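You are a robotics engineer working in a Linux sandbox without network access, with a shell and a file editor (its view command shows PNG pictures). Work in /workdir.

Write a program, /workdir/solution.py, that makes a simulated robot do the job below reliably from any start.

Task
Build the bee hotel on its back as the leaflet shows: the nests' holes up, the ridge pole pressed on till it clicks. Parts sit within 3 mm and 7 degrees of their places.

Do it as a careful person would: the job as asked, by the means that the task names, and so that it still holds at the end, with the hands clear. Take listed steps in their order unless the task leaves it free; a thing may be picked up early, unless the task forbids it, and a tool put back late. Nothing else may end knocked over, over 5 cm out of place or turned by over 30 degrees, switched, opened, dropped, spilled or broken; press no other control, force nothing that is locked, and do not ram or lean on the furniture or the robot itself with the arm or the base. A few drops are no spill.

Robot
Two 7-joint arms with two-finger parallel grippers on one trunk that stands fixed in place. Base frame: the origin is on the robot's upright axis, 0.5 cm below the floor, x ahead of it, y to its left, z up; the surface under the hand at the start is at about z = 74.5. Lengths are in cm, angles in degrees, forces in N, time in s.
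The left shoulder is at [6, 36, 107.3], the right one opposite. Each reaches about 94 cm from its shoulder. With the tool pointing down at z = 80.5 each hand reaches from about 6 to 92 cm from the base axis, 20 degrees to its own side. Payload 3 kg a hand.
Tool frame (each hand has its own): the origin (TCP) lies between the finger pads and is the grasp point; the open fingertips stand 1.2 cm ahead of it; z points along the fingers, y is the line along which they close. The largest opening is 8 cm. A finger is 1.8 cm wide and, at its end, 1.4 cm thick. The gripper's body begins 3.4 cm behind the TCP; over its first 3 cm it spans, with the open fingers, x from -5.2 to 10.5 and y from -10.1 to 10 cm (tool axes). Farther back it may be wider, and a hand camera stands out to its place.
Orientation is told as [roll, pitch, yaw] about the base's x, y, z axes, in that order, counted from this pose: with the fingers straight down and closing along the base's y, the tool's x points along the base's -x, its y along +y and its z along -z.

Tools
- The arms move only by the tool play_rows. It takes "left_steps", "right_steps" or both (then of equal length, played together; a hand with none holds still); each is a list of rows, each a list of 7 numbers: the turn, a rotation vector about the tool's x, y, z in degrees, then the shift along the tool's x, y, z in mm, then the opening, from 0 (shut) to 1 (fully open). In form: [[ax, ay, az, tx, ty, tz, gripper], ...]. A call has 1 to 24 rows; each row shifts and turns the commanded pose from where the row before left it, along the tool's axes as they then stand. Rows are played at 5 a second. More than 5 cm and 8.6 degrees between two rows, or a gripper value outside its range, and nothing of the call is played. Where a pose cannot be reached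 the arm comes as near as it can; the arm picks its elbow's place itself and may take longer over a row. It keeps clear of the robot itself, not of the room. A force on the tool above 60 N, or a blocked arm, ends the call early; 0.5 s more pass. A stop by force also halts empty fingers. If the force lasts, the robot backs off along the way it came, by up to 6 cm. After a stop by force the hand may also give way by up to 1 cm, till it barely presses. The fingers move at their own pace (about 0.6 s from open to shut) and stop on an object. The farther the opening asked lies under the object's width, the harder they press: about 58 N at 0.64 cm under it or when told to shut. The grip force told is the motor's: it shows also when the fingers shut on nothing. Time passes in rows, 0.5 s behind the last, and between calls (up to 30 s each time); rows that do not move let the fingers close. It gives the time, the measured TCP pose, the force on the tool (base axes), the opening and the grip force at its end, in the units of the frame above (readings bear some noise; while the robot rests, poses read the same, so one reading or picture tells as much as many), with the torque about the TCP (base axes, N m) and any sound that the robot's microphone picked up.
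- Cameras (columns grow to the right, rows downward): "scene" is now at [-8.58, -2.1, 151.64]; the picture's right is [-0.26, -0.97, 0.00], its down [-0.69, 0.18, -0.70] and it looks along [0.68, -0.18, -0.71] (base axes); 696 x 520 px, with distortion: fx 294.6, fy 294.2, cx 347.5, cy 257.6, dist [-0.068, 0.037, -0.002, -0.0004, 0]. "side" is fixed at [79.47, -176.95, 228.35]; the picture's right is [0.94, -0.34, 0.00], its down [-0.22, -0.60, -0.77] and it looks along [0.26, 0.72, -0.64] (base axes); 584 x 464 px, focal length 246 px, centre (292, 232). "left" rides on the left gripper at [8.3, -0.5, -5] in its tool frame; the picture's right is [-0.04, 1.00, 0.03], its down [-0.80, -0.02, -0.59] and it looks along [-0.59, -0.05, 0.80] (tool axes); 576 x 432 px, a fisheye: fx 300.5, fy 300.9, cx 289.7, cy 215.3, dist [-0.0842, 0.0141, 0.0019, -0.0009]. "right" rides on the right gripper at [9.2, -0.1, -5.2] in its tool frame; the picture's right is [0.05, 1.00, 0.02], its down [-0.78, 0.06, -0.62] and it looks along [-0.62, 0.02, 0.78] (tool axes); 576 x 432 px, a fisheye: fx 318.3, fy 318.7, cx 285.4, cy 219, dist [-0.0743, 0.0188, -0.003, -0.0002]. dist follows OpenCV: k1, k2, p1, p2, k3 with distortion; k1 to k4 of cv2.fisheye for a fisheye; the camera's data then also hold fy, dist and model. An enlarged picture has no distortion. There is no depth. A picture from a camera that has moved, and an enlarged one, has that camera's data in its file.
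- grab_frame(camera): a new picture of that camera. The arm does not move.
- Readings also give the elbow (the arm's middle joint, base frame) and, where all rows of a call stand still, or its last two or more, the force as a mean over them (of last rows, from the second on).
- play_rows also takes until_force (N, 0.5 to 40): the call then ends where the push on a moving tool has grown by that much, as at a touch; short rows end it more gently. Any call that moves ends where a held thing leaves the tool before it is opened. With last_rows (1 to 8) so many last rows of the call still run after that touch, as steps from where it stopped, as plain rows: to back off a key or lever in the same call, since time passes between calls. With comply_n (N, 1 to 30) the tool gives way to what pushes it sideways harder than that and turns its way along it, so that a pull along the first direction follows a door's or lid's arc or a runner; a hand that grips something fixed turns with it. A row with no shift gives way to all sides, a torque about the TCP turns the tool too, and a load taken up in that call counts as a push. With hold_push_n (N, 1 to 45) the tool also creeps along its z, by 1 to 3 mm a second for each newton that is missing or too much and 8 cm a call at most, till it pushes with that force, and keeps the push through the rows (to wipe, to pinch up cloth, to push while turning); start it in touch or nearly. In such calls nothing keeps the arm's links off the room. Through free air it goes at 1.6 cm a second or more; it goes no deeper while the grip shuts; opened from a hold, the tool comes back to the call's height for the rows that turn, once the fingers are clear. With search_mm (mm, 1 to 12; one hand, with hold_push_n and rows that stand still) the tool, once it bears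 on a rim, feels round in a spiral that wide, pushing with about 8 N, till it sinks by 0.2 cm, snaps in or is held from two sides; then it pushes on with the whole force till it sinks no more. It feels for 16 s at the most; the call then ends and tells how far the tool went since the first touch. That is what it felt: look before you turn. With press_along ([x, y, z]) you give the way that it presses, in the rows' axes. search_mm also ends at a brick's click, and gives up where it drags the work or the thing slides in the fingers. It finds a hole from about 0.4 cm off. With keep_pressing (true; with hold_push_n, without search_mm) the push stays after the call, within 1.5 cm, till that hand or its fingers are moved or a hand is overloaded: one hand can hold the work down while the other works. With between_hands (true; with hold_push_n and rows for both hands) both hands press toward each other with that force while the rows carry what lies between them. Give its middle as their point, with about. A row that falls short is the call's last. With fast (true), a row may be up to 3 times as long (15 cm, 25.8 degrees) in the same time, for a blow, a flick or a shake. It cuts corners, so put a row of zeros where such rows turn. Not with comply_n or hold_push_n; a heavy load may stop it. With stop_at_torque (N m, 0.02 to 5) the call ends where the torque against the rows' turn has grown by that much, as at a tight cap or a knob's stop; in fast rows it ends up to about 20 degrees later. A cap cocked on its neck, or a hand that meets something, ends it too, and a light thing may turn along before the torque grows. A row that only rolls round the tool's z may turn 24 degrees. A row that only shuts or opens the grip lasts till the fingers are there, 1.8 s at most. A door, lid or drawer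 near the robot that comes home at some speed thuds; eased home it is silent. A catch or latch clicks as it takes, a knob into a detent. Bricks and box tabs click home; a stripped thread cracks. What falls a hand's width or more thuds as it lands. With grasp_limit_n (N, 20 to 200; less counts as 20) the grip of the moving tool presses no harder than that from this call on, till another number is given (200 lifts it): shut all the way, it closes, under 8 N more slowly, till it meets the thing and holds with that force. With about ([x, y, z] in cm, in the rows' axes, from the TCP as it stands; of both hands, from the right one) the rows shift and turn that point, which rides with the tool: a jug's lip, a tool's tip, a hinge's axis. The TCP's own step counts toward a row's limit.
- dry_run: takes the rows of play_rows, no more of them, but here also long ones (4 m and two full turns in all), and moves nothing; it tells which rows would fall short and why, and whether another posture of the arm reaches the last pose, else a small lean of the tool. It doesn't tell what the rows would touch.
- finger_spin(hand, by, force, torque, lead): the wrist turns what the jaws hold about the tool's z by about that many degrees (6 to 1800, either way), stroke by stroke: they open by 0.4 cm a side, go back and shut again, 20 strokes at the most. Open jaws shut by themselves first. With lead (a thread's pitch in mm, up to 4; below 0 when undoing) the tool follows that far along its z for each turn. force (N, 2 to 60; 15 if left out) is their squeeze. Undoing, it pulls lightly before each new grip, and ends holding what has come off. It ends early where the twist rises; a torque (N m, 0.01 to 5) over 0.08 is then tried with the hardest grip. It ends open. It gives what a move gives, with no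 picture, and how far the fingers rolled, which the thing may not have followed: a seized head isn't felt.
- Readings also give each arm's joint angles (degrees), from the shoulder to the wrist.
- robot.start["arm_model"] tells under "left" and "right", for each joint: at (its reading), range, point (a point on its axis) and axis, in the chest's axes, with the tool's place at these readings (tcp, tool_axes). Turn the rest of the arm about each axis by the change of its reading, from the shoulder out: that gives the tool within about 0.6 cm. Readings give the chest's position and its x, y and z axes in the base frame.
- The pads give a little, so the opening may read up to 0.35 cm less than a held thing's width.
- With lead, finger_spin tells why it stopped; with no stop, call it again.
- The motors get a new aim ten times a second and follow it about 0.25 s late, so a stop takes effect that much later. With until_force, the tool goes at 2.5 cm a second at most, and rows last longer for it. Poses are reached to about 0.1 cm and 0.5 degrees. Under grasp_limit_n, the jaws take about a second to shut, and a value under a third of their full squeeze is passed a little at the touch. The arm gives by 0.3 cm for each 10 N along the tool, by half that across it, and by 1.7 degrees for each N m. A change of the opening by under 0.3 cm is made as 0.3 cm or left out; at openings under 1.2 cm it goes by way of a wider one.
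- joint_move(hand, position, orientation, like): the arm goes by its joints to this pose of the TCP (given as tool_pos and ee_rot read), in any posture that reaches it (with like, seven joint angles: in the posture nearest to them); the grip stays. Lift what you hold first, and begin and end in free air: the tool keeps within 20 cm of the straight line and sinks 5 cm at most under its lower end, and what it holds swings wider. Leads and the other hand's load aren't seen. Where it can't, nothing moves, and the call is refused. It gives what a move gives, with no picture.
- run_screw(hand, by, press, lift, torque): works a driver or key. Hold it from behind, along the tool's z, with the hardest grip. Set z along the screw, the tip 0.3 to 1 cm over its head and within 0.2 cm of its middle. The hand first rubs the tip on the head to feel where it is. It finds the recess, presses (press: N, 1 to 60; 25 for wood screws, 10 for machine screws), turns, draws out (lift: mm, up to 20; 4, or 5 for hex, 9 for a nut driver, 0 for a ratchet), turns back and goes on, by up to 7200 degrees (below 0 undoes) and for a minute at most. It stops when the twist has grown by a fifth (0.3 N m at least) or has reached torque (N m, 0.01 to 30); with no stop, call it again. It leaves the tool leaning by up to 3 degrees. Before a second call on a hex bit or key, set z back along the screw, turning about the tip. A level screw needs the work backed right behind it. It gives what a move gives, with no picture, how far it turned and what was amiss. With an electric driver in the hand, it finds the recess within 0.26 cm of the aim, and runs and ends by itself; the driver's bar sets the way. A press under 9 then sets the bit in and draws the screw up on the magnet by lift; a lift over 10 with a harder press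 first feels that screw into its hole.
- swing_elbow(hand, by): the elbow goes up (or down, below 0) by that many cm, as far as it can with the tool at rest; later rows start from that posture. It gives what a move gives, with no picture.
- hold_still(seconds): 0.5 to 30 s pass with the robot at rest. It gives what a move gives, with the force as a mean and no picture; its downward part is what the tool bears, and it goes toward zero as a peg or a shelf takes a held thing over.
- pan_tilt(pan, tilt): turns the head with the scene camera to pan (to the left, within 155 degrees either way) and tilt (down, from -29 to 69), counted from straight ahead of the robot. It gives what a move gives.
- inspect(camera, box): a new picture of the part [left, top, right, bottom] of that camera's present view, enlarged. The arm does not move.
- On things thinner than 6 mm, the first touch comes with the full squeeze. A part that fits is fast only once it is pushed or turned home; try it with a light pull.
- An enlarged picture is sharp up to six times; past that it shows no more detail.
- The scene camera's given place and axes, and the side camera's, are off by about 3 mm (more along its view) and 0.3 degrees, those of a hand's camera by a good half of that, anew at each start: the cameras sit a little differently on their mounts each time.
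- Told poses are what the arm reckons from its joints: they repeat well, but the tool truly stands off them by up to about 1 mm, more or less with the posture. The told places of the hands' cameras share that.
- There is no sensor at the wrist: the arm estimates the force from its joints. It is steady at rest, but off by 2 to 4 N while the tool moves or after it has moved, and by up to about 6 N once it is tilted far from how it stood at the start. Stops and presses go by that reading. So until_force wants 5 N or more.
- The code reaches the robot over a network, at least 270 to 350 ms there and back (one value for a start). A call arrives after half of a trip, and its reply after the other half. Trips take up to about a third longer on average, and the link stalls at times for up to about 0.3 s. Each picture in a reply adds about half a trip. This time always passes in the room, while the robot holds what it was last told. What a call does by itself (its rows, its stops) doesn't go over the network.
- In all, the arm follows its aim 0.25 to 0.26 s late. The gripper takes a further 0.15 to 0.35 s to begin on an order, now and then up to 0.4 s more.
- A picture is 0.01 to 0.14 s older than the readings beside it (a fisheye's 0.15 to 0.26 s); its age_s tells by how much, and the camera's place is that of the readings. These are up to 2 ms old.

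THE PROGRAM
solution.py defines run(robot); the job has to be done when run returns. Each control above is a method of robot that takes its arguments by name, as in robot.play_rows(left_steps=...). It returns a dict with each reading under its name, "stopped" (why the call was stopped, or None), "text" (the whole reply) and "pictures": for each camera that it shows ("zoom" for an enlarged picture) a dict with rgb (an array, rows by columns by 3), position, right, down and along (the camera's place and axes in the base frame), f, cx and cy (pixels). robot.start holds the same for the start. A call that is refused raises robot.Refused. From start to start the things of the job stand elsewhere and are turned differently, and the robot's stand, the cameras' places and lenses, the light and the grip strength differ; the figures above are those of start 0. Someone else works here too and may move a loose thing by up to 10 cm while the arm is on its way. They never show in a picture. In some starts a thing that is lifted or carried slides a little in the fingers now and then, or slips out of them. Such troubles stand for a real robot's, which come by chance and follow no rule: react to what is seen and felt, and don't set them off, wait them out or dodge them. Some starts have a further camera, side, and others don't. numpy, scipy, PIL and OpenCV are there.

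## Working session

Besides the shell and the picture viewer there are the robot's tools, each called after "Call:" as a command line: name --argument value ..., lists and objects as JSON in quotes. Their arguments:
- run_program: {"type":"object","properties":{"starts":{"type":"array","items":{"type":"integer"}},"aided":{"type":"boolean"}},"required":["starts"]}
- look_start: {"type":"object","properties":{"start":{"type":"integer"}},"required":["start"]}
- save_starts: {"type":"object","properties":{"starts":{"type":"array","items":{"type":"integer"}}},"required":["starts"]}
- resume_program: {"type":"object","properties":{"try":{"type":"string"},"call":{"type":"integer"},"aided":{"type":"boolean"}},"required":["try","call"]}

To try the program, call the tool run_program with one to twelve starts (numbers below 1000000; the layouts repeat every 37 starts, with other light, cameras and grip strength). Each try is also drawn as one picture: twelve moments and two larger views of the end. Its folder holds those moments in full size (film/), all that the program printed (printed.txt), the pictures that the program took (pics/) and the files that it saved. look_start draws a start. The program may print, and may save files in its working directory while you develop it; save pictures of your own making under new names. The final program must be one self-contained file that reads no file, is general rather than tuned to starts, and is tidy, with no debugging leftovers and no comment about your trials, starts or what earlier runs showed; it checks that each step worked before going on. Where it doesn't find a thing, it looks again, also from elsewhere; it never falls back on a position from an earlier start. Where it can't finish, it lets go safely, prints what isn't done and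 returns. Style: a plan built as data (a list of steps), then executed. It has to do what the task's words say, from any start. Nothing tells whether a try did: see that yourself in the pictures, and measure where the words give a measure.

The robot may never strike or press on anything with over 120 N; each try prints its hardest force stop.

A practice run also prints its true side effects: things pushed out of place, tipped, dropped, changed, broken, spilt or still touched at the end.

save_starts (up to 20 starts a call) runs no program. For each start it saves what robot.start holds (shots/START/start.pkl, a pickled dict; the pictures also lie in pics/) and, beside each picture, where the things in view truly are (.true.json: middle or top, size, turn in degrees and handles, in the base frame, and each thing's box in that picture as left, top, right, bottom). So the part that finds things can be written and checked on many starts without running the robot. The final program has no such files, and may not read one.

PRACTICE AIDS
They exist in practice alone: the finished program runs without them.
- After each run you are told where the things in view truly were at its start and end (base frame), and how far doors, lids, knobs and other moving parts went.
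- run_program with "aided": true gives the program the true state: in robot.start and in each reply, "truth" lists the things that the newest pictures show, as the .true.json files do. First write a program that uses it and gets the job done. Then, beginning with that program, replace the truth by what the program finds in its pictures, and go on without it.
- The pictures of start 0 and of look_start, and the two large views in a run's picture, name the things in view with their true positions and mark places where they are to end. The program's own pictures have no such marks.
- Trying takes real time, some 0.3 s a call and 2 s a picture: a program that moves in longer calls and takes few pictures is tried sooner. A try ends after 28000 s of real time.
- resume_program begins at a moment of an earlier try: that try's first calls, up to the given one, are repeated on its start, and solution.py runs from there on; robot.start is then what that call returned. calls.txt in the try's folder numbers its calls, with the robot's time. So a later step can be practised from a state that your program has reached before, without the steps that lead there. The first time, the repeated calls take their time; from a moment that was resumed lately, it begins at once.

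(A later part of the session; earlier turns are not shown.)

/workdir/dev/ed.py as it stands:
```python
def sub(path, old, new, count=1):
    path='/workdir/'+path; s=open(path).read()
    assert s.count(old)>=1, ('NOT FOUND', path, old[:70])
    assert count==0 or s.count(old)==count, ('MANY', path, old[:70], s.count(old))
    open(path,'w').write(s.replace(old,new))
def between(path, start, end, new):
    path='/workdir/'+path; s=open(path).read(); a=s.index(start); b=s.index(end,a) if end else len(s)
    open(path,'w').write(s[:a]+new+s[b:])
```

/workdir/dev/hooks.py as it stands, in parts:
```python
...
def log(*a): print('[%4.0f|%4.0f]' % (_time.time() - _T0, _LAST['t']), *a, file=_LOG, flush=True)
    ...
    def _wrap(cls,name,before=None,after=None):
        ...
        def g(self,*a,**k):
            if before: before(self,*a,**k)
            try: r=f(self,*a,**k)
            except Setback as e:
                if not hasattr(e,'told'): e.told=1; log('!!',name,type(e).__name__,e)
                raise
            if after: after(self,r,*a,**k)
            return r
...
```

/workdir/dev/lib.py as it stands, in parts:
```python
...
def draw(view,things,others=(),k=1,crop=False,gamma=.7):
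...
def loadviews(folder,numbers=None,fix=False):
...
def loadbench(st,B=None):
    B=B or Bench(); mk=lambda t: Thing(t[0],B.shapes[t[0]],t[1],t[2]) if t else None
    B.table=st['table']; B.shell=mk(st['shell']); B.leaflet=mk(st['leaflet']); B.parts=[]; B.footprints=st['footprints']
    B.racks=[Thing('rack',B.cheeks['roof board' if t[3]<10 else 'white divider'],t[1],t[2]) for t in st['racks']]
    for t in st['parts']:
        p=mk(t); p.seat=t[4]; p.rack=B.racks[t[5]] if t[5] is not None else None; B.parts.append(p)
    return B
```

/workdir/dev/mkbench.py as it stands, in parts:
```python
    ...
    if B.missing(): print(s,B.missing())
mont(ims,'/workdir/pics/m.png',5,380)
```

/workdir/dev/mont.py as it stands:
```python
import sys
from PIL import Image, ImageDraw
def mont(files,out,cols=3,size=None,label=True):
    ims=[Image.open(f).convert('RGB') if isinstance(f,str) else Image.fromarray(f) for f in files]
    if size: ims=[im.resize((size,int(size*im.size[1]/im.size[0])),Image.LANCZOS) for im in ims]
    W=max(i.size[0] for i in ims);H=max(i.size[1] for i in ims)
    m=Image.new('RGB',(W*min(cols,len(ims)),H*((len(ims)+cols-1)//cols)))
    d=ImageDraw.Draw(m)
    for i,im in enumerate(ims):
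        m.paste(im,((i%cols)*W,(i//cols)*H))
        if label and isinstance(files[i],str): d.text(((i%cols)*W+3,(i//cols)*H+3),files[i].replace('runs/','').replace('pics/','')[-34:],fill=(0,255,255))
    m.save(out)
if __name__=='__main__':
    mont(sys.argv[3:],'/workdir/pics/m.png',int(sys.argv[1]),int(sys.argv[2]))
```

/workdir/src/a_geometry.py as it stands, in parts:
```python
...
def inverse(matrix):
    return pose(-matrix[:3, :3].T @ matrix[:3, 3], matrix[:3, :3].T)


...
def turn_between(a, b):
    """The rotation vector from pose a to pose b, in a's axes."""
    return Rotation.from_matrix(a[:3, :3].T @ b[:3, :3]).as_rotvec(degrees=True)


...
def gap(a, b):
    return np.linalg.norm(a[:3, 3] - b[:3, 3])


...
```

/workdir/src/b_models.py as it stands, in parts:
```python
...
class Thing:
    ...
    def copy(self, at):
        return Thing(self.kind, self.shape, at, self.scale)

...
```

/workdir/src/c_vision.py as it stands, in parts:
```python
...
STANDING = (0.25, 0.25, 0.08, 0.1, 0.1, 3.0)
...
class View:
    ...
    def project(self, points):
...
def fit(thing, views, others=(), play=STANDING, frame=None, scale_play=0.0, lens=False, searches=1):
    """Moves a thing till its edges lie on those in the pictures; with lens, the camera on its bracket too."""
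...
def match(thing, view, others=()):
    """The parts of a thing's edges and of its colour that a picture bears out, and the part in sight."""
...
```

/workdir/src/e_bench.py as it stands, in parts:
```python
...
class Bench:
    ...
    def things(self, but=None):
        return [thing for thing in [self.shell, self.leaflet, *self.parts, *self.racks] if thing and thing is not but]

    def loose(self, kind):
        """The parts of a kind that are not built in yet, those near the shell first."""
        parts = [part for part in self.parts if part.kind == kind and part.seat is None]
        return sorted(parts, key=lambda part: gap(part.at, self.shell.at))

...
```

Call:
run_program --starts '[115,131,133]'

```text
start 115: the program ran to its end; ended at 2032 s after 895 calls; force stops 0; side effects: none; picture: runs/014_start115/film.png
truly, at the start (base frame, cm): bee hotel shell middle [64.5, 10.7, 77.7], turned -84.0 degrees; slotted divider middle [51.7, 28.6, 77.8], turned 114.0 degrees; slotted divider middle [55.3, 30.2, 77.8], turned 114.0 degrees; slotted divider middle [59.5, 30.6, 77.8], turned 114.0 degrees; slotted divider middle [62.6, 33.4, 77.8], turned 114.0 degrees; drilled log middle [64.3, -25.3, 78.0], turned 108.0 degrees; cane bundle middle [60.8, -5.3, 78.0], turned -173.0 degrees; drilled log middle [55.9, -31.6, 78.0], turned -44.0 degrees; cane bundle middle [82.1, -8.4, 78.0], turned 66.0 degrees; slotted nest block middle [74.8, -23.9, 78.0], turned 113.0 degrees; cane bundle middle [47.8, 0.6, 78.0], turned 52.0 degrees; drilled log middle [72.1, -17.3, 78.0], turned 134.0 degrees; cane bundle middle [51.6, -16.0, 78.0], turned -139.0 degrees; drilled log middle [79.3, 6.9, 78.0], turned -118.0 degrees; gable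 block middle [74.7, 36.7, 77.0], turned -78.0 degrees; roof board middle [45.0, 42.1, 79.3], turned 104.0 degrees
truly, at the end (base frame, cm): bee hotel shell middle [64.7, 10.7, 77.7], turned -84.0 degrees; slotted divider middle [58.9, 10.1, 78.4], turned 96.0 degrees; slotted divider middle [63.6, 10.6, 78.4], turned 96.0 degrees; slotted divider middle [61.1, 12.7, 78.4], turned -174.0 degrees; slotted divider middle [61.6, 8.0, 78.4], turned -174.0 degrees; drilled log middle [63.2, -32.6, 76.8], turned 171.0 degrees; cane bundle middle [60.7, 15.1, 79.4], turned -86.0 degrees; drilled log middle [57.1, 5.3, 79.4], turned -116.0 degrees; cane bundle middle [65.9, 10.9, 79.4], turned 48.0 degrees; slotted nest block middle [61.4, 10.4, 79.4], turned 96.0 degrees; cane bundle middle [56.6, 9.9, 79.4], turned 98.0 degrees; drilled log middle [56.1, 14.6, 79.4], turned 129.0 degrees; cane bundle middle [61.7, 5.7, 79.4], turned -83.0 degrees; drilled log middle [79.5, 13.9, 76.8], turned 179.0 degrees; gable block middle [74.7, 36.7, 77.0], turned -78.0 degrees; roof board middle [45.0, 42.1, 79.3], turned 104.0 degrees
Stopped, as no drilled log is to be had. Not built in: drilled log, drilled log, gable block, roof board, roof board, ridge pole.

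start 131: the program ran to its end; ended at 1489 s after 615 calls; force stops 0; side effects: none; picture: runs/014_start131/film.png
truly, at the start (base frame, cm): bee hotel shell middle [74.2, -4.4, 77.2], turned -119.0 degrees; slotted divider middle [61.1, 20.7, 77.3], turned 88.0 degrees; slotted divider middle [68.5, 20.4, 77.3], turned -92.0 degrees; slotted divider middle [64.8, 20.5, 77.3], turned -92.0 degrees; slotted divider middle [72.2, 20.2, 77.3], turned 88.0 degrees; drilled log middle [60.9, -33.8, 77.5], turned 4.0 degrees; cane bundle middle [51.7, -13.3, 77.5], turned -62.0 degrees; drilled log middle [56.8, -45.0, 77.5], turned -158.0 degrees; cane bundle middle [54.2, 1.9, 77.5], turned 98.0 degrees; slotted nest block middle [64.6, -52.6, 77.5], turned -121.0 degrees; cane bundle middle [50.1, -34.0, 77.5], turned 46.0 degrees; drilled log middle [72.9, -37.4, 77.5], turned -112.0 degrees; cane bundle middle [85.7, -25.1, 77.5], turned 158.0 degrees; drilled log middle [74.9, -31.5, 77.5], turned 160.0 degrees; gable block middle [78.3, 37.1, 76.6], turned -148.0 degrees; roof board middle [53.8, 37.6, 78.8], turned 105.0 degrees
truly, at the end (base frame, cm): bee hotel shell middle [66.4, -3.3, 77.2], turned -117.0 degrees; slotted divider middle [65.5, -2.9, 77.9], turned -117.0 degrees; slotted divider middle [61.6, -0.9, 77.9], turned 63.0 degrees; slotted divider middle [62.6, -3.9, 77.9], turned 153.0 degrees; slotted divider middle [64.6, 0.1, 77.9], turned 153.0 degrees; drilled log middle [57.6, -3.8, 78.8], turned -88.0 degrees; cane bundle middle [67.4, -3.8, 78.8], turned 150.0 degrees; drilled log middle [69.5, 0.0, 78.8], turned 123.0 degrees; cane bundle middle [61.7, -5.8, 78.8], turned -28.0 degrees; slotted nest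 block middle [63.6, -1.9, 78.8], turned 63.0 degrees; cane bundle middle [59.7, 0.1, 78.8], turned -117.0 degrees; drilled log middle [65.4, -7.8, 78.8], turned -112.0 degrees; cane bundle middle [65.5, 2.0, 78.8], turned -101.0 degrees; drilled log middle [61.6, 4.0, 78.8], turned 153.0 degrees; gable block middle [71.9, -6.1, 77.9], turned -117.0 degrees; roof board middle [69.6, -11.0, 79.3], turned 33.0 degrees
Stopped, as the right arm fell short. Not built in: ridge pole.

start 133: the program ran to its end; ended at 1250 s after 532 calls; force stops 0; side effects: none; picture: runs/014_start133/film.png
truly, at the start (base frame, cm): bee hotel shell middle [71.2, -4.0, 76.2], turned -96.0 degrees; slotted divider middle [57.9, 16.0, 76.3], turned 94.0 degrees; slotted divider middle [66.0, 16.6, 76.3], turned 94.0 degrees; slotted divider middle [62.0, 16.3, 76.3], turned 94.0 degrees; slotted divider middle [70.1, 16.9, 76.3], turned 94.0 degrees; drilled log middle [67.4, -26.4, 76.5], turned 113.0 degrees; cane bundle middle [70.4, -48.2, 76.5], turned -45.0 degrees; drilled log middle [63.1, -35.6, 76.5], turned 84.0 degrees; cane bundle middle [50.2, -11.8, 76.5], turned -156.0 degrees; slotted nest block middle [49.8, -36.9, 76.5], turned 110.0 degrees; cane bundle middle [78.2, -40.2, 76.5], turned 137.0 degrees; drilled log middle [70.7, -32.1, 76.5], turned 168.0 degrees; cane bundle middle [76.2, -22.8, 76.5], turned -95.0 degrees; drilled log middle [55.6, -29.0, 76.5], turned 8.0 degrees; gable block middle [78.7, 18.1, 75.5], turned -101.0 degrees; roof board middle [54.3, 38.2, 77.9], turned 89.0 degrees
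truly, at the end (base frame, cm): bee hotel shell middle [62.5, -2.7, 76.2], turned -96.0 degrees; slotted divider middle [61.3, -2.6, 76.9], turned 84.0 degrees; slotted divider middle [56.5, -2.1, 76.9], turned 84.0 degrees; slotted divider middle [58.6, -4.8, 76.9], turned 174.0 degrees; slotted divider middle [59.2, 0.0, 76.9], turned 174.0 degrees; drilled log middle [54.6, 2.9, 77.9], turned 111.0 degrees; cane bundle middle [54.0, -1.9, 77.9], turned -153.0 degrees; drilled log middle [64.3, 2.1, 77.9], turned -10.0 degrees; cane bundle middle [58.5, -7.1, 77.9], turned 99.0 degrees; slotted nest block middle [58.9, -2.4, 77.9], turned 84.0 degrees; cane bundle middle [59.5, 2.6, 77.9], turned 69.0 degrees; drilled log middle [63.4, -7.8, 77.9], turned 172.0 degrees; cane bundle middle [63.8, -2.9, 77.9], turned 146.0 degrees; drilled log middle [53.5, -6.8, 77.9], turned -95.0 degrees; gable block middle [55.5, -26.4, 75.5], turned 18.0 degrees; roof board middle [54.3, 38.2, 77.9], turned 89.0 degrees
Stopped, as the shell is not where it should be. Not built in: gable block, roof board, roof board, ridge pole.
```

```bash
cd /workdir; cat > dev/lg.sh <<'E'
#!/bin/bash
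# lg.sh RUN [context lines] [max events]: setbacks of a try with the lines before
grep -v "settled" /workdir/runs/$1/log.txt | grep -B${2:-4} -m${3:-3} "^\[[ 0-9|]*\] !! \|CRASH" | sed 's/the force on the tool changed by as much as was asked.*/TOUCH/; s/until_force/uf/' | cut -c1-${4:-190}
E
chmod +x dev/lg.sh; for s in 115 131 133; do echo == $s; dev/lg.sh 014_start$s 6 4; done
```

```text
== 115
[ 614| 504]   hop [79.38  6.97 78.05] ('seat', 'left', 'cost 2.2 short 0.70', 'pitch 12', '(-4.80 -4.80 1.40|yaw 30.0 tilt 0.0)')
[ 624| 521]   refit drilled log v69 [-0.1  -0.13 -0.02] [ 0.   0.  -1.9] [0.73 0.99 1.  ]
[ 627| 525]     play l 12 {'uf': 8.0} (79.31 6.87 80.45|yaw -167.3 tilt 12.2) F [ 1.2  0.8 -0.8] open 5.22  
[ 628| 527]     play l 0  (79.31 6.88 80.44|yaw -167.3 tilt 12.2) F [ 1.2  0.6 -0.8] open 3.89  
[ 630| 529]   hop [79.37  6.91 80.44] ('seat', 'left', 'cost 1.3 short 0.70', 'pitch 12', '(-4.80 -4.80 1.40|yaw 30.0 tilt 0.0)')
[ 632| 531]     play l 24  (79.38 6.89 89.18|yaw -167.3 tilt 12.1) F [ 0.4  1.8 -1.3] open 0.0 the held thing left the tool; the commanded pose is now the measured one {'stopped in row 3 (le
[ 632| 531] !! build Setback the left arm was stopped: stopped in row 3 (left hand): the held thing left the tool; the commanded pose is now the measured one
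--
[ 832| 727]   hop [ 64.16 -25.46  77.94] ('seat', 'right', 'cost 0.5 short 0.35', 'pitch 0', '(4.80 -4.80 1.40|yaw 60.0 tilt 0.0)')
[ 836| 732]   refit drilled log v104 [ 0.09  0.12 -0.03] [0.  0.  0.9] [0.86 1.   1.  ]
[ 838| 736]     play r 11 {'uf': 8.0} (64.23 -25.32 80.50|yaw 124.5 tilt 0.3) F [0.5 0.6 0.5] open 5.27  
[ 839| 738]     play r 0  (64.23 -25.32 80.40|yaw 124.5 tilt 0.3) F [ 0.9  0.3 -0.7] open 3.89  
[ 841| 740]   hop [ 64.22 -25.34  80.36] ('seat', 'right', 'cost 0.5 short 0.35', 'pitch 0', '(4.80 -4.80 1.40|yaw 60.0 tilt 0.0)')
[ 843| 741]     play r 15  (64.19 -25.26 89.26|yaw 124.6 tilt 0.1) F [ 0.5 -0.9 -1. ] open 1.15 the held thing left the tool; the commanded pose is now the measured one {'stopped in row 3 (r
[ 843| 741] !! build Setback the right arm was stopped: stopped in row 3 (right hand): the held thing left the tool; the commanded pose is now the measured one
--
[1041| 934]   let go at (4.66 -4.70 1.72|yaw 29.8 tilt 0.3) F [-1.3 -1.6 -0.9]
[1043| 936]     play r 0  (57.12 5.21 82.21|yaw 51.3 tilt 0.3) F [-0.9 -2.3 -0.7] open 4.46  
[1046| 938]   refit shell v138 [ 0.    0.   -0.02] [-0.  0.  0.] [0.82 0.98 0.67]
[1046| 938]   refit drilled log v138 [-0.08  0.06  0.03] [-0.  -0.1  0.3] [0.79 0.98 0.65]
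[1046| 938]   proud 0.04
[1046| 938] STEP [11] drilled log
[1046| 938] !! build Lost no drilled log is to be had
[1046| 938] !!! RECOVER Lost no drilled log is to be had
[1047| 940]     play l 0  (34.03 57.97 112.94|yaw 0.0 tilt 0.3) F [ 0.9  0.9 -0.2] open 8.0  
[1047| 941]     play r 0  (57.08 5.18 87.21|yaw 51.3 tilt 0.3) F [-0.1 -2.9 -3.1] open 4.46  
[1185|1092] survey done; missing {'drilled log': 2}
[1185|1092] STEP [11] drilled log
[1185|1092] !! build Lost no drilled log is to be had
== 131
[ 293| 171]   let go at (0.00 0.00 0.00|yaw 0.0 tilt 0.0) F [0.1 0.8 1. ]
[ 295| 173]     play r 0  (57.23 2.51 79.25|yaw 60.9 tilt 0.1) F [ 1.5  1.9 -0.6] open 2.62  
[ 298| 176]   refit shell v27 [-0.01 -0.05 -0.01] [-0.   0.  -0.3] [0.71 0.96 0.94]
[ 331| 216] gauge left (63.35 -1.02 74.58|yaw 150.5 tilt 0.0) 0.9303 [ 0.22  0.08 -0.45] [-0.  -0.   0.1]
[ 331| 216] STEP [0] white divider
[ 331| 216]   hop [61.29 20.47 77.34] ('seat', 'left', 'cost 0.0 short 0.00', 'pitch -0', '(0.00 2.40 1.40|yaw 0.0 tilt 0.0)')
[ 339| 224] !! refit Lost the white divider is not where it should be
--
[ 560| 410]     play l 0  (64.86 20.50 78.72|yaw -92.4 tilt 11.8) F [ 0.3  0.7 -0.1] open 0.54  
[ 562| 412]   hop [64.87 20.55 79.89] ('seat', 'left', 'cost 0.0 short 0.00', 'pitch 12', '(2.40 0.00 1.40|yaw -90.0 tilt 0.0)')
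[ 569| 416]   refit green divider v57 [ 0.01  0.02 -0.01] [-0.   0.1  0.2] [0.65 0.75 0.91]
[ 569| 416]   refit shell v57 [-0.04  0.02  0.06] [0. 0. 0.] [0.84 1.   0.62]
[ 574| 420]     play l 7 {'uf': 8.0} (62.49 -3.23 83.82|yaw -29.4 tilt 12.2) F [-0.2  0.9  0.2] open 0.54  
[ 575| 420]   refit green divider v58 [-0.05 -0.07  0.53] [-0.1 -0.3  0.1] [0.63 0.66 0.85]
[ 575| 420] !! build Setback the green divider slid in the fingers
--
[1079| 875] STEP [13] gable block
[1080| 875]   hop [78.41 37.04 76.64] ('seat', 'left', 'cost 5.2 short 1.40', 'pitch -0', '(0.00 10.23 1.40|yaw 0.0 tilt 0.0)')
[1089| 888]   refit gable block v102 [-0.03  0.1   0.06] [-0.  0.  0.] [0.89 0.99 1.  ]
[1091| 892]     play l 11 {'uf': 8.0} (80.17 38.48 78.88|yaw -148.7 tilt 0.2) F [-0.7  1.5  0. ] open 4.79  
[1092| 894]     play l 0  (80.17 38.49 78.88|yaw -148.7 tilt 0.2) F [-0.9  1.4 -0.4] open 3.04  
[1094| 896]   hop [78.37 37.14 79.23] ('seat', 'left', 'cost 4.1 short 1.75', 'pitch 0', '(0.00 10.23 1.40|yaw 0.0 tilt 0.0)')
[1100| 901] !! refit Lost the gable block is not where it should be
--
[1175| 960] STEP [13] gable block
[1179| 960]   hop [ 53.6  -21.87  76.64] ('seat', 'right', 'cost 4.2 short 1.75', 'pitch -0', '(0.00 10.23 1.40|yaw 0.0 tilt 0.0)')
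[1194| 991]   refit gable block v114 [ 0.06  0.02 -0.12] [-0.  -0.   0.2] [0.94 0.84 1.  ]
[1196| 996]     play r 12 {'uf': 8.0} (54.67 -23.91 78.66|yaw 120.8 tilt 0.1) F [ 0.2 -0.1  0.8] open 4.79  
[1198| 998]     play r 0  (54.65 -23.84 78.66|yaw 120.8 tilt 0.1) F [ 0.1 -0.2  1.7] open 3.09  
[1199|1000]   hop [ 53.64 -21.89  78.98] ('seat', 'right', 'cost 3.5 short 1.75', 'pitch 0', '(0.00 10.23 1.40|yaw 0.0 tilt 0.0)')
[1207|1004] !! refit Lost the gable block is not where it should be
== 133
[ 243| 134]     play l 11 {'uf': 8.0} (50.15 -11.73 79.20|yaw -50.9 tilt 0.1) F [0.6 0.6 1.7] open 5.4  
[ 245| 136]     play l 0  (50.15 -11.73 79.20|yaw -50.5 tilt 0.1) F [0.5 0.9 1.6] open 3.9  
[ 253| 141]   refit cane bundle v25 [ 0.02 -0.   -0.03] [0.1 0.  0.1] [0.94 0.77 0.94]
[ 256| 145]     play l 9 {'uf': 6} (50.10 -20.10 79.19|yaw -55.0 tilt 0.3) F [0.  0.2 3.6] open 3.9  
[ 256| 145]   let go at (18.41 -15.69 0.03|yaw 116.1 tilt 0.3) F [0.  0.2 3.6]
[ 258| 147]     play l 0  (50.09 -20.10 79.19|yaw -54.9 tilt 0.3) F [ 0.  -0.8 -0.5] open 5.4  
[ 273| 160] !! refit Lost the shell is not where it should be
--
[ 276| 165]     play r 0  (67.07 -11.14 83.41|yaw -6.3 tilt 0.0) F [-1.7 -0.9 -0.1] open 2.67  
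[ 363| 210] survey done; missing {}
[ 367| 210] drag None
[ 414| 278] gauge left (58.74 -2.28 73.21|yaw -96.6 tilt 0.0) 1.0228 [0.04 0.1  0.11] [ 0.1 -0.1  0.2]
[ 414| 278] STEP [0] white divider
[ 414| 278]   hop [57.85 15.92 76.36] ('seat', 'right', 'cost 0.0 short 0.00', 'pitch 0', '(0.00 2.40 1.40|yaw 180.0 tilt 0.0)')
[ 429| 295] !! refit Lost the white divider is not where it should be
--
[1072| 868]   hop [78.76 18.05 75.49] ('seat', 'left', 'cost 3.7 short 1.75', 'pitch 0', '(0.00 10.23 1.40|yaw 0.0 tilt 0.0)')
[1081| 881]   refit gable block v108 [-0.05  0.05  0.04] [ 0.  -0.  -0.1] [0.99 0.97 0.84]
[1083| 886]     play l 11 {'uf': 8.0} (78.08 15.76 77.82|yaw -101.7 tilt 0.1) F [-0.5  1.7 -0.4] open 5.22  
[1085| 888]     play l 0  (78.08 15.75 77.84|yaw -101.6 tilt 0.1) F [-0.8  1.4 -0.5] open 3.48  
[1087| 890]   hop [78.76 18.1  78.07] ('seat', 'left', 'cost 3.7 short 1.75', 'pitch -0', '(0.00 10.23 1.40|yaw 0.0 tilt 0.0)')
[1092| 894]   refit gable block v109 [0.11 0.15 0.06] [ 0.2 -0.1 -5.3] [0.85 0.95 0.81]
[1092| 894] !! build Setback the gable block slid in the fingers
--
[1095| 899] STEP [13] gable block
[1095| 899]   hop [69.55 -3.41 87.92] ('seat', 'left', 'cost 6.8 short 1.75', 'pitch -0', '(0.00 10.23 1.40|yaw 0.0 tilt 0.0)')
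[1098| 900]   refit gable block v110 [0.04 0.05 0.02] [-0.  -0.1 -0.1] [0.88 0.94 0.81]
[1098| 900]   refit shell v110 [0.02 0.01 0.02] [-0.  -0.   0.2] [0.82 0.78 0.12]
[1102| 905]     play l 13 {'uf': 8.0} (68.97 -5.93 82.33|yaw -101.3 tilt 0.6) F [0.7 1.2 0.4] open 3.48  
[1103| 905]   refit gable block v111 [-0.01 -0.01 -0.01] [-0.   0.  -0.1] [0.92 0.97 0.81]
[1105| 905] !! refit Lost the shell is not where it should be
```

```bash
cd /workdir; for s in 131 133; do echo == $s; grep -n "!! " runs/014_start$s/log.txt | grep -v "!!!" | cut -c1-100; done; awk '/STEP \[16\]/{f=1} f' runs/014_start131/log.txt | grep -v settled | head -22 | cut -c1-300; cd dev; python3 - <<'E'
from ed import *
sub('dev/hooks.py',"log('!!',name,type(e).__name__,e)","log('!!',name,'v%d'%(_N[0]-1),type(e).__name__,e)")
E
grep -A12 -m1 "!! refit Lost the white" ../runs/014_start131/log.txt | grep -o "v[0-9]*" | head -3;  grep -A12 -m1 "!! refit Lost the white" ../runs/014_start133/log.txt | grep -o " v[0-9][0-9]*" | head -1
```

```text
== 131
25:[ 339| 224] !! refit Lost the white divider is not where it should be
85:[ 575| 420] !! build Setback the green divider slid in the fingers
313:[1100| 901] !! refit Lost the gable block is not where it should be
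328:[1207|1004] !! refit Lost the gable block is not where it should be
344:[1310|1103] !! build Setback the gable block slid in the fingers
437:[1610|1332] !! build Setback the right arm fell short
446:[1633|1353] !! build Setback the right arm fell short
455:[1656|1375] !! build Setback the right arm fell short
464:[1680|1397] !! build Setback the right arm fell short
473:[1702|1419] !! build Setback the right arm fell short
482:[1724|1440] !! build Setback the right arm fell short
491:[1746|1462] !! build Setback the right arm fell short
500:[1768|1484] !! build Setback the right arm fell short
== 133
14:[ 273| 160] !! refit Lost the shell is not where it should be
23:[ 429| 295] !! refit Lost the white divider is not where it should be
296:[1092| 894] !! build Setback the gable block slid in the fingers
306:[1105| 905] !! refit Lost the shell is not where it should be
325:[1329|1118] !! build Setback the gable block slid in the fingers
334:[1343|1131] !! build Setback the gable block did not get down to its seat
341:[1354|1138] !! refit Lost the shell is not where it should be
351:[1440|1210] !! build Setback the gable block did not get down to its seat
360:[1456|1223] !! build Setback the gable block did not get down to its seat
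367:[1470|1230] !! refit Lost the shell is not where it should be
[1429|1210] STEP [16] ridge pole
[1433|1217]   refit ridge pole v139 [-0.04  0.09 -0.03] [-0.   0.  -0.4] [0.99 0.54 1.  ]
[1433|1217]   bore True (78.02 13.19 75.57|yaw -164.8 tilt 90.0)
[1434|1217]   hop [81.74 14.22 75.57] ('hand', 'left', 'cost 2.7 short 0.00', 'pitch 0', '(54.00 0.00 97.58|yaw -90.0 tilt 0.0)')
[1437|1221]   refit ridge pole v140 [-0.03 -0.01  0.04] [ 0. -0. -0.] [0.9  0.87 1.  ]
[1439|1225]     play l 11 {'until_force': 8.0} (79.85 13.69 76.02|yaw 15.6 tilt 0.1) F [-0.5  0.6  0.3] open 3.47  
[1440|1227]     play l 0  (79.85 13.69 76.03|yaw 15.6 tilt 0.1) F [-0.5  0.6  0.2] open 1.9  
[1443|1229]   hop [81.7  14.25 78.08] ('hand', 'left', 'cost 2.0 short 0.00', 'pitch 0', '(54.00 0.00 97.58|yaw -90.0 tilt 0.0)')
[1454|1238]   refit ridge pole v141 [-0.03 -0.   -0.05] [-0.  -0.1  0.1] [0.68 0.79 0.86]
[1459|1243]   refit ridge pole v142 [-0.06  0.01 -0.09] [ 0.3  0.3 -0. ] [0.83 0.84 1.  ]
[1464|1248]     play r 12 {'until_force': 8.0} (53.91 0.00 104.64|yaw 90.4 tilt 12.5) F [0.6 0.9 1.2] open 3.42  
[1466|1249]     play r 0  (53.90 0.00 104.66|yaw 90.4 tilt 12.5) F [-0.3  0.4  1.6] open 1.96  
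[1466|1249]   let go at (3.54 -8.64 22.89|yaw 31.2 tilt 0.3) F [2.2 3.9 0.6]
[1467|1251]     play l 0  (53.96 0.37 99.45|yaw -140.1 tilt 89.8) F [1.1 3.9 1. ] open 3.42  
[1470|1254]   hop [ 53.88   0.02 101.32] ('seat', 'right', 'cost 1.2 short 0.00', 'pitch -12', '(0.00 13.74 1.40|yaw 0.0 tilt 0.0)')
[1484|1266]   refit ridge pole v143 [-0.    0.01  0.03] [-0.1 -0.   0. ] [0.83 0.77 0.94]
[1484|1266]   refit shell v143 [ 0.03  0.17 -0.15] [-0.   0.   0.2] [0.88 1.   0.26]
[1488|1271]     play r 12 {'until_force': 8.0} (74.54 -8.00 85.80|yaw 59.2 tilt 12.1) F [1.8 1.  1.8] open 1.94  
[1489|1271]   refit ridge pole v144 [-0.    0.01  0.02] [-0.1 -0.   0. ] [0.75 0.79 0.78]
[1489|1271]   refit shell v144 [-0.    0.02 -0.17] [ 0.   0.  -0.1] [0.93 1.   0.12]
[1493|1276]     play r 7 {'until_force': 6} (74.13 -7.84 84.75|yaw 58.7 tilt 11.7) F [1.3 0.6 1.8] open 1.94  
[1498|1278]     play r 7 {'until_force': 12} (74.13 -7.87 83.84|yaw 58.7 tilt 11.7) F [ 0.4 -0.7  2.4] open 1.94 the force on the tool changed by as much as was asked; the commanded pose now lies on the row's line, as far along as the tool got {'stopped in row 7 (right hand)': "the force on the tool
v
v
v
 v56
```

```bash
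cd /workdir; awk '/STEP \[16\]/{f=1} f' runs/014_start131/log.txt | grep -v settled | sed -n 23,36p | cut -c1-420; sed -n 14,36p runs/014_start131/log.txt | grep -o "refit.* v[0-9]*"; sed -n 296,370p runs/014_start133/log.txt | grep "refit\|!! \|uf\|until" | cut -c1-150
```

```text
[1544|1295]     play r 5 {'hold_push_n': 15, 'search_mm': 2} (74.03 -7.86 83.82|yaw 57.5 tilt 12.2) F [ 1.5 -1.5  7.9] open 1.92  {'the right tool went since the first touch': [-0.08, 0.0, -0.01]}
[1585|1312]     play r 5 {'hold_push_n': 30, 'search_mm': 2} (73.99 -7.86 83.83|yaw 57.7 tilt 12.0) F [ 3.1 -3.5  7.1] open 1.92  {'the right tool went since the first touch': [-0.04, 0.0, 0.01]}
[1585|1312]   let go at (0.06 12.75 2.17|yaw -1.3 tilt 0.4) F [ 3.1 -3.5  7.1]
[1589|1314]     play r 0  (73.98 -7.87 83.85|yaw 57.8 tilt 11.9) F [ 1.3  0.8 -0.7] open 2.62  
[1594|1323]     play r 15 {'until_force': 8.0} (74.26 -7.25 85.48|yaw 58.7 tilt 11.7) F [1.4 1.2 1.7] open 0.0  
[1597|1325]     play r 5 {'hold_push_n': 20} (74.52 -7.40 84.74|yaw 58.7 tilt 12.0) F [-1.5 -2.8 19.3] open 0.0  {'heard': 'snap'}
[1601|1327]     play r 5 {'hold_push_n': 35} (74.61 -7.36 84.73|yaw 58.6 tilt 12.1) F [-8.1 -5.2 35.3] open 0.0  
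[1606|1330]     play r 5 {'hold_push_n': 45} (74.68 -7.35 84.73|yaw 58.6 tilt 12.3) F [-8.  -6.3 45.4] open 0.0  
[1610|1332] !! build Setback the right arm fell short
[1610|1332] !!! RECOVER Setback the right arm fell short
[1611|1333]     play l 0  (34.04 58.08 113.09|yaw -0.3 tilt 0.1) F [-0.3  0.3 -0.7] open 3.42  
[1612|1334]     play r 0  (74.32 -7.22 85.38|yaw 58.9 tilt 11.6) F [ 0.4 -0.9 -1.5] open 0.0  
[1613|1337] STEP [16] ridge pole
[1617|1345]     play r 15 {'until_force': 8.0} (74.25 -7.27 85.47|yaw 58.0 tilt 11.8) F [ 1.1 -0.2  2.2] open 0.0  
refit shell v26
refit shell v27
refit white divider v47
[1092| 894] !! build Setback the gable block slid in the fingers
[1092| 894] !!! RECOVER Setback the gable block slid in the fingers
[1098| 900]   refit gable block v110 [0.04 0.05 0.02] [-0.  -0.1 -0.1] [0.88 0.94 0.81]
[1098| 900]   refit shell v110 [0.02 0.01 0.02] [-0.  -0.   0.2] [0.82 0.78 0.12]
[1102| 905]     play l 13 {'until_force': 8.0} (68.97 -5.93 82.33|yaw -101.3 tilt 0.6) F [0.7 1.2 0.4] open 3.48  
[1103| 905]   refit gable block v111 [-0.01 -0.01 -0.01] [-0.   0.  -0.1] [0.92 0.97 0.81]
[1105| 905] !! refit Lost the shell is not where it should be
[1105| 905] !!! RECOVER Lost the shell is not where it should be
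[1299|1078]   refit gable block v142 [ 0.03  0.05 -0.03] [ 0.  -0.4 -0.8] [0.86 0.98 0.81]
[1303|1084]     play l 9 {'until_force': 6} (53.84 -24.70 77.78|yaw 153.8 tilt 0.7) F [0.7 0.9 4.2] open 3.45  
[1318|1105]   refit gable block v143 [ 0.03  0.05 -0.01] [-0.  -0.   0.1] [0.95 0.99 1.  ]
[1320|1109]     play r 11 {'until_force': 8.0} (53.99 -24.97 77.70|yaw 160.2 tilt 0.3) F [-1.5 -1.5  1.1] open 5.2  
[1329|1118]   refit gable block v144 [ 0.06  0.19 -0.02] [-0.2  0.  -4.9] [0.89 0.99 1.  ]
[1329|1118] !! build Setback the gable block slid in the fingers
[1329|1118] !!! RECOVER Setback the gable block slid in the fingers
[1335|1124]   refit gable block v145 [ 0.   -0.   -0.01] [-0.  -0.  -0.2] [0.9 1.  1. ]
[1337|1124]   refit shell v145 [ 4.71 -0.8   0.07] [-0.   0.   0.1] [0.42 1.   0.18]
[1343|1131]     play r 21 {'until_force': 8.0} (53.69 0.73 85.65|yaw 78.8 tilt 0.3) F [-1.4 -0.1  0.9] open 3.5 the force on the tool changed by as mu
[1343|1131] !! build Setback the gable block did not get down to its seat
[1343|1131] !!! RECOVER Setback the gable block did not get down to its seat
[1352|1138]   refit gable block v146 [ 0.01 -0.   -0.01] [-0.   0.2 -0.7] [0.91 1.   1.  ]
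[1354|1138] !! refit Lost the shell is not where it should be
[1354|1138] !!! RECOVER Lost the shell is not where it should be
[1434|1205]   refit gable block v157 [ 0.02  0.04 -0.02] [-0.1  0.  -0.3] [0.91 1.   1.  ]
[1435|1205]   refit shell v157 [ 0.94 -0.39  0.06] [-0.  0.  0.] [0.43 0.86 0.18]
[1440|1210]     play r 14 {'until_force': 8.0} (49.98 1.12 83.57|yaw 77.8 tilt 0.5) F [-1.3  0.6  1.9] open 3.48 the force on the tool changed by as m
[1440|1210] !! build Setback the gable block did not get down to its seat
[1440|1210] !!! RECOVER Setback the gable block did not get down to its seat
[1449|1218]   refit gable block v158 [0.   0.02 0.01] [-0.  -0.2 -0.2] [0.91 0.99 1.  ]
[1451|1218]   refit shell v158 [ 0.21 -0.    0.01] [ 0.   0.  -0.1] [0.42 0.89 0.24]
[1456|1223]     play r 13 {'until_force': 8.0} (50.18 1.13 83.57|yaw 77.8 tilt 0.4) F [-1.9 -0.2  0.9] open 3.45 the force on the tool changed by as m
[1456|1223] !! build Setback the gable block did not get down to its seat
[1456|1223] !!! RECOVER Setback the gable block did not get down to its seat
[1466|1230]   refit gable block v159 [0.02 0.01 0.02] [ 0.   0.1 -0.1] [0.91 0.99 1.  ]
[1470|1230] !! refit Lost the shell is not where it should be
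[1480|1241]     play r 22 {'until_force': 6} (58.17 -25.95 77.64|yaw 10.9 tilt 0.2) F [-1.1  0.3  1.2] open 3.45 the force on the tool changed by as m
```

```bash
cd /workdir/dev; cat > show.py <<'E'
from lib import *
# show.py RUN n n nr RUN n ... : views with the model as known then ('r': raw)
ims=[]
for a in sys.argv[1:]:
    if 'start' in a: folder='/workdir/runs/'+a; continue
    n=int(a.rstrip('r')); vs,arms=loadviews(folder,[n],fix=True); v=vs[-1]; B=loadbench(v.d['state'])
    ims.append(draw(v,[] if a.endswith('r') else [t for t in B.things() if t.kind not in('rack','leaflet')],B.racks)); cv2.putText(ims[-1],folder[-3:]+' '+a,(5,25),0,.8,(255,255,0),2)
cols=3 if len(ims)>4 else min(2,len(ims)); h=max(i.shape[0] for i in ims); ims=[np.pad(i,((0,h-i.shape[0]),(0,0),(0,0))) for i in ims]; ims+=[ims[0]*0]*(-len(ims)%cols)
cv2.imwrite('/workdir/pics/m.png',np.vstack([np.hstack(ims[k:k+cols]) for k in range(0,len(ims),cols)])[...,::-1])
E
python3 show.py 014_start131 36 103 115 014_start133 26 45 109 111 145 144
```

```text
(no output)
```

View /workdir/pics/m.png

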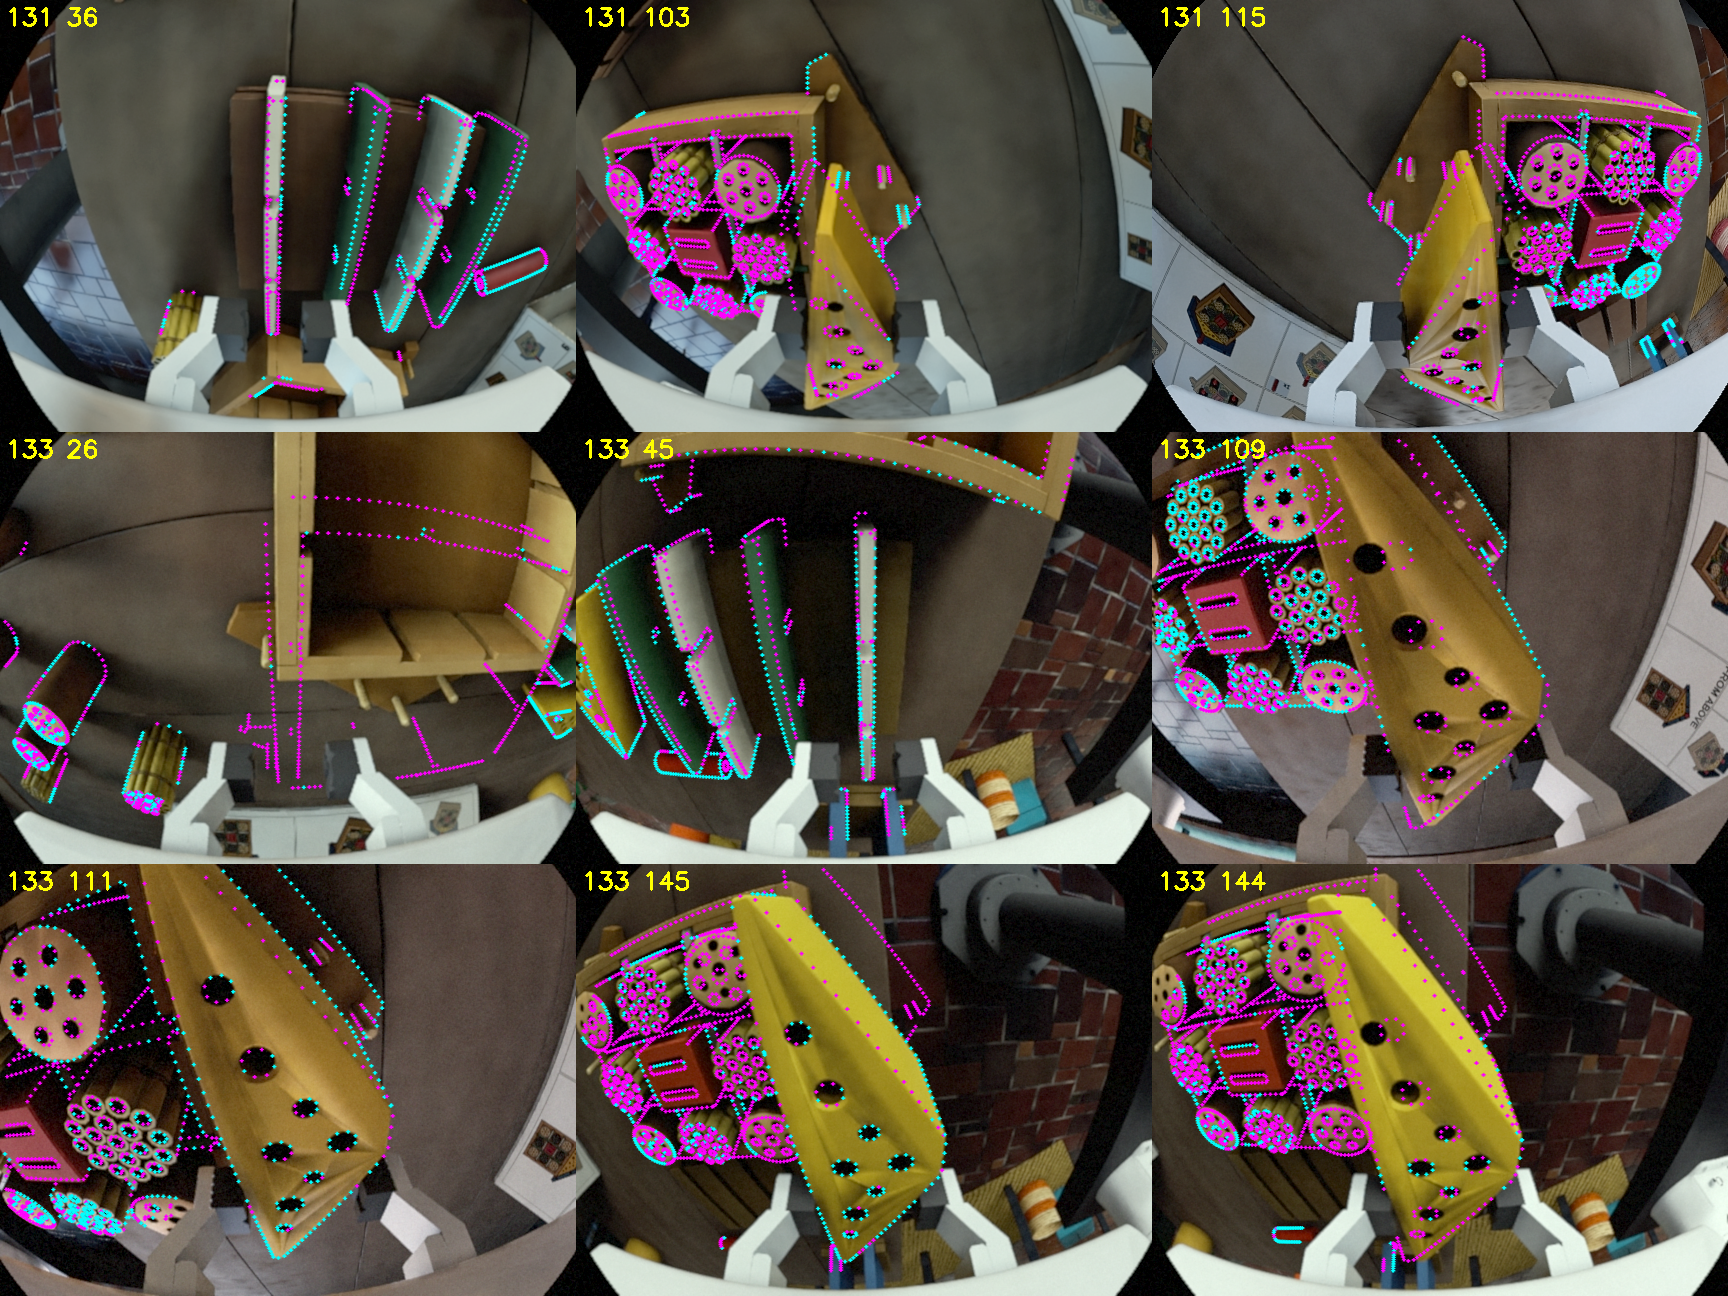

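```bash
cd /workdir/dev; cat > t12.py <<'E'
from lib import *
ims=[]
for run,n in (('014_start131',36),('014_start133',45)):
    vs,arms=loadviews('/workdir/runs/'+run,[n],fix=True); v=vs[-1]; B=loadbench(v.d['state'])
    p=min(B.loose('white divider'),key=lambda p:gap(p.at,v.tool)); o=B.things(but=p)
    for play in (STANDING,(0.25,0.25,0.1,2,2,2)):
        t=p.copy(p.at); fit(t,[v],o,play,searches=2); print(run,np.array(match(t,v,o)),(inverse(p.at)@t.at)[:3,3],turn_between(p.at,t.at))
    ims.append(draw(v,[t],o,k=3,crop=True))
vs,arms=loadviews('/workdir/runs/014_start115',range(139,149),fix=True)
for c in ((63.2,-32.6,76.8),(79.5,13.9,76.8)):
    for v in sorted(vs,key=lambda v:np.linalg.norm(v.project(np.array([c]))[0]-288))[:2]:
        q=v.project(np.array([c]))[0]; ims.append(cv2.resize(cv2.getRectSubPix(draw(v,[]),(130,130),tuple(map(float,q))),None,fx=4,fy=4,interpolation=cv2.INTER_CUBIC))
mont(ims,'/workdir/pics/m.png',3,520)
E
python3 t12.py; grep -n "" ../runs/014_start115/calls.txt | awk -F'[ :]+' '{print}' | grep -E " (52[5-9]|53[01]|73[4-9]|74[01])\.[0-9]" | cut -c1-120
```

```text
014_start131 [0.62 0.22 1.  ] [0.17 0.07 0.01] [-0.01  0.   -0.21]
014_start131 [0.88 0.52 1.  ] [ 0.11  0.04 -0.  ] [-1.48  0.72 -0.31]
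014_start133 [0.76 0.11 0.9 ] [ 0.07 -0.03  0.01] [-0.01  0.   -0.49]
014_start133 [0.79 0.21 0.98] [-0.02  0.07  0.  ] [ 1.32 -0.91 -0.66]
234:234 525.3 s play_rows
235:235 527.3 s play_rows
236:236 529.1 s play_rows
237:237 530.8 s play_rows
327:327 736.4 s play_rows
328:328 738.1 s play_rows
329:329 740.0 s play_rows
330:330 741.4 s play_rows
```

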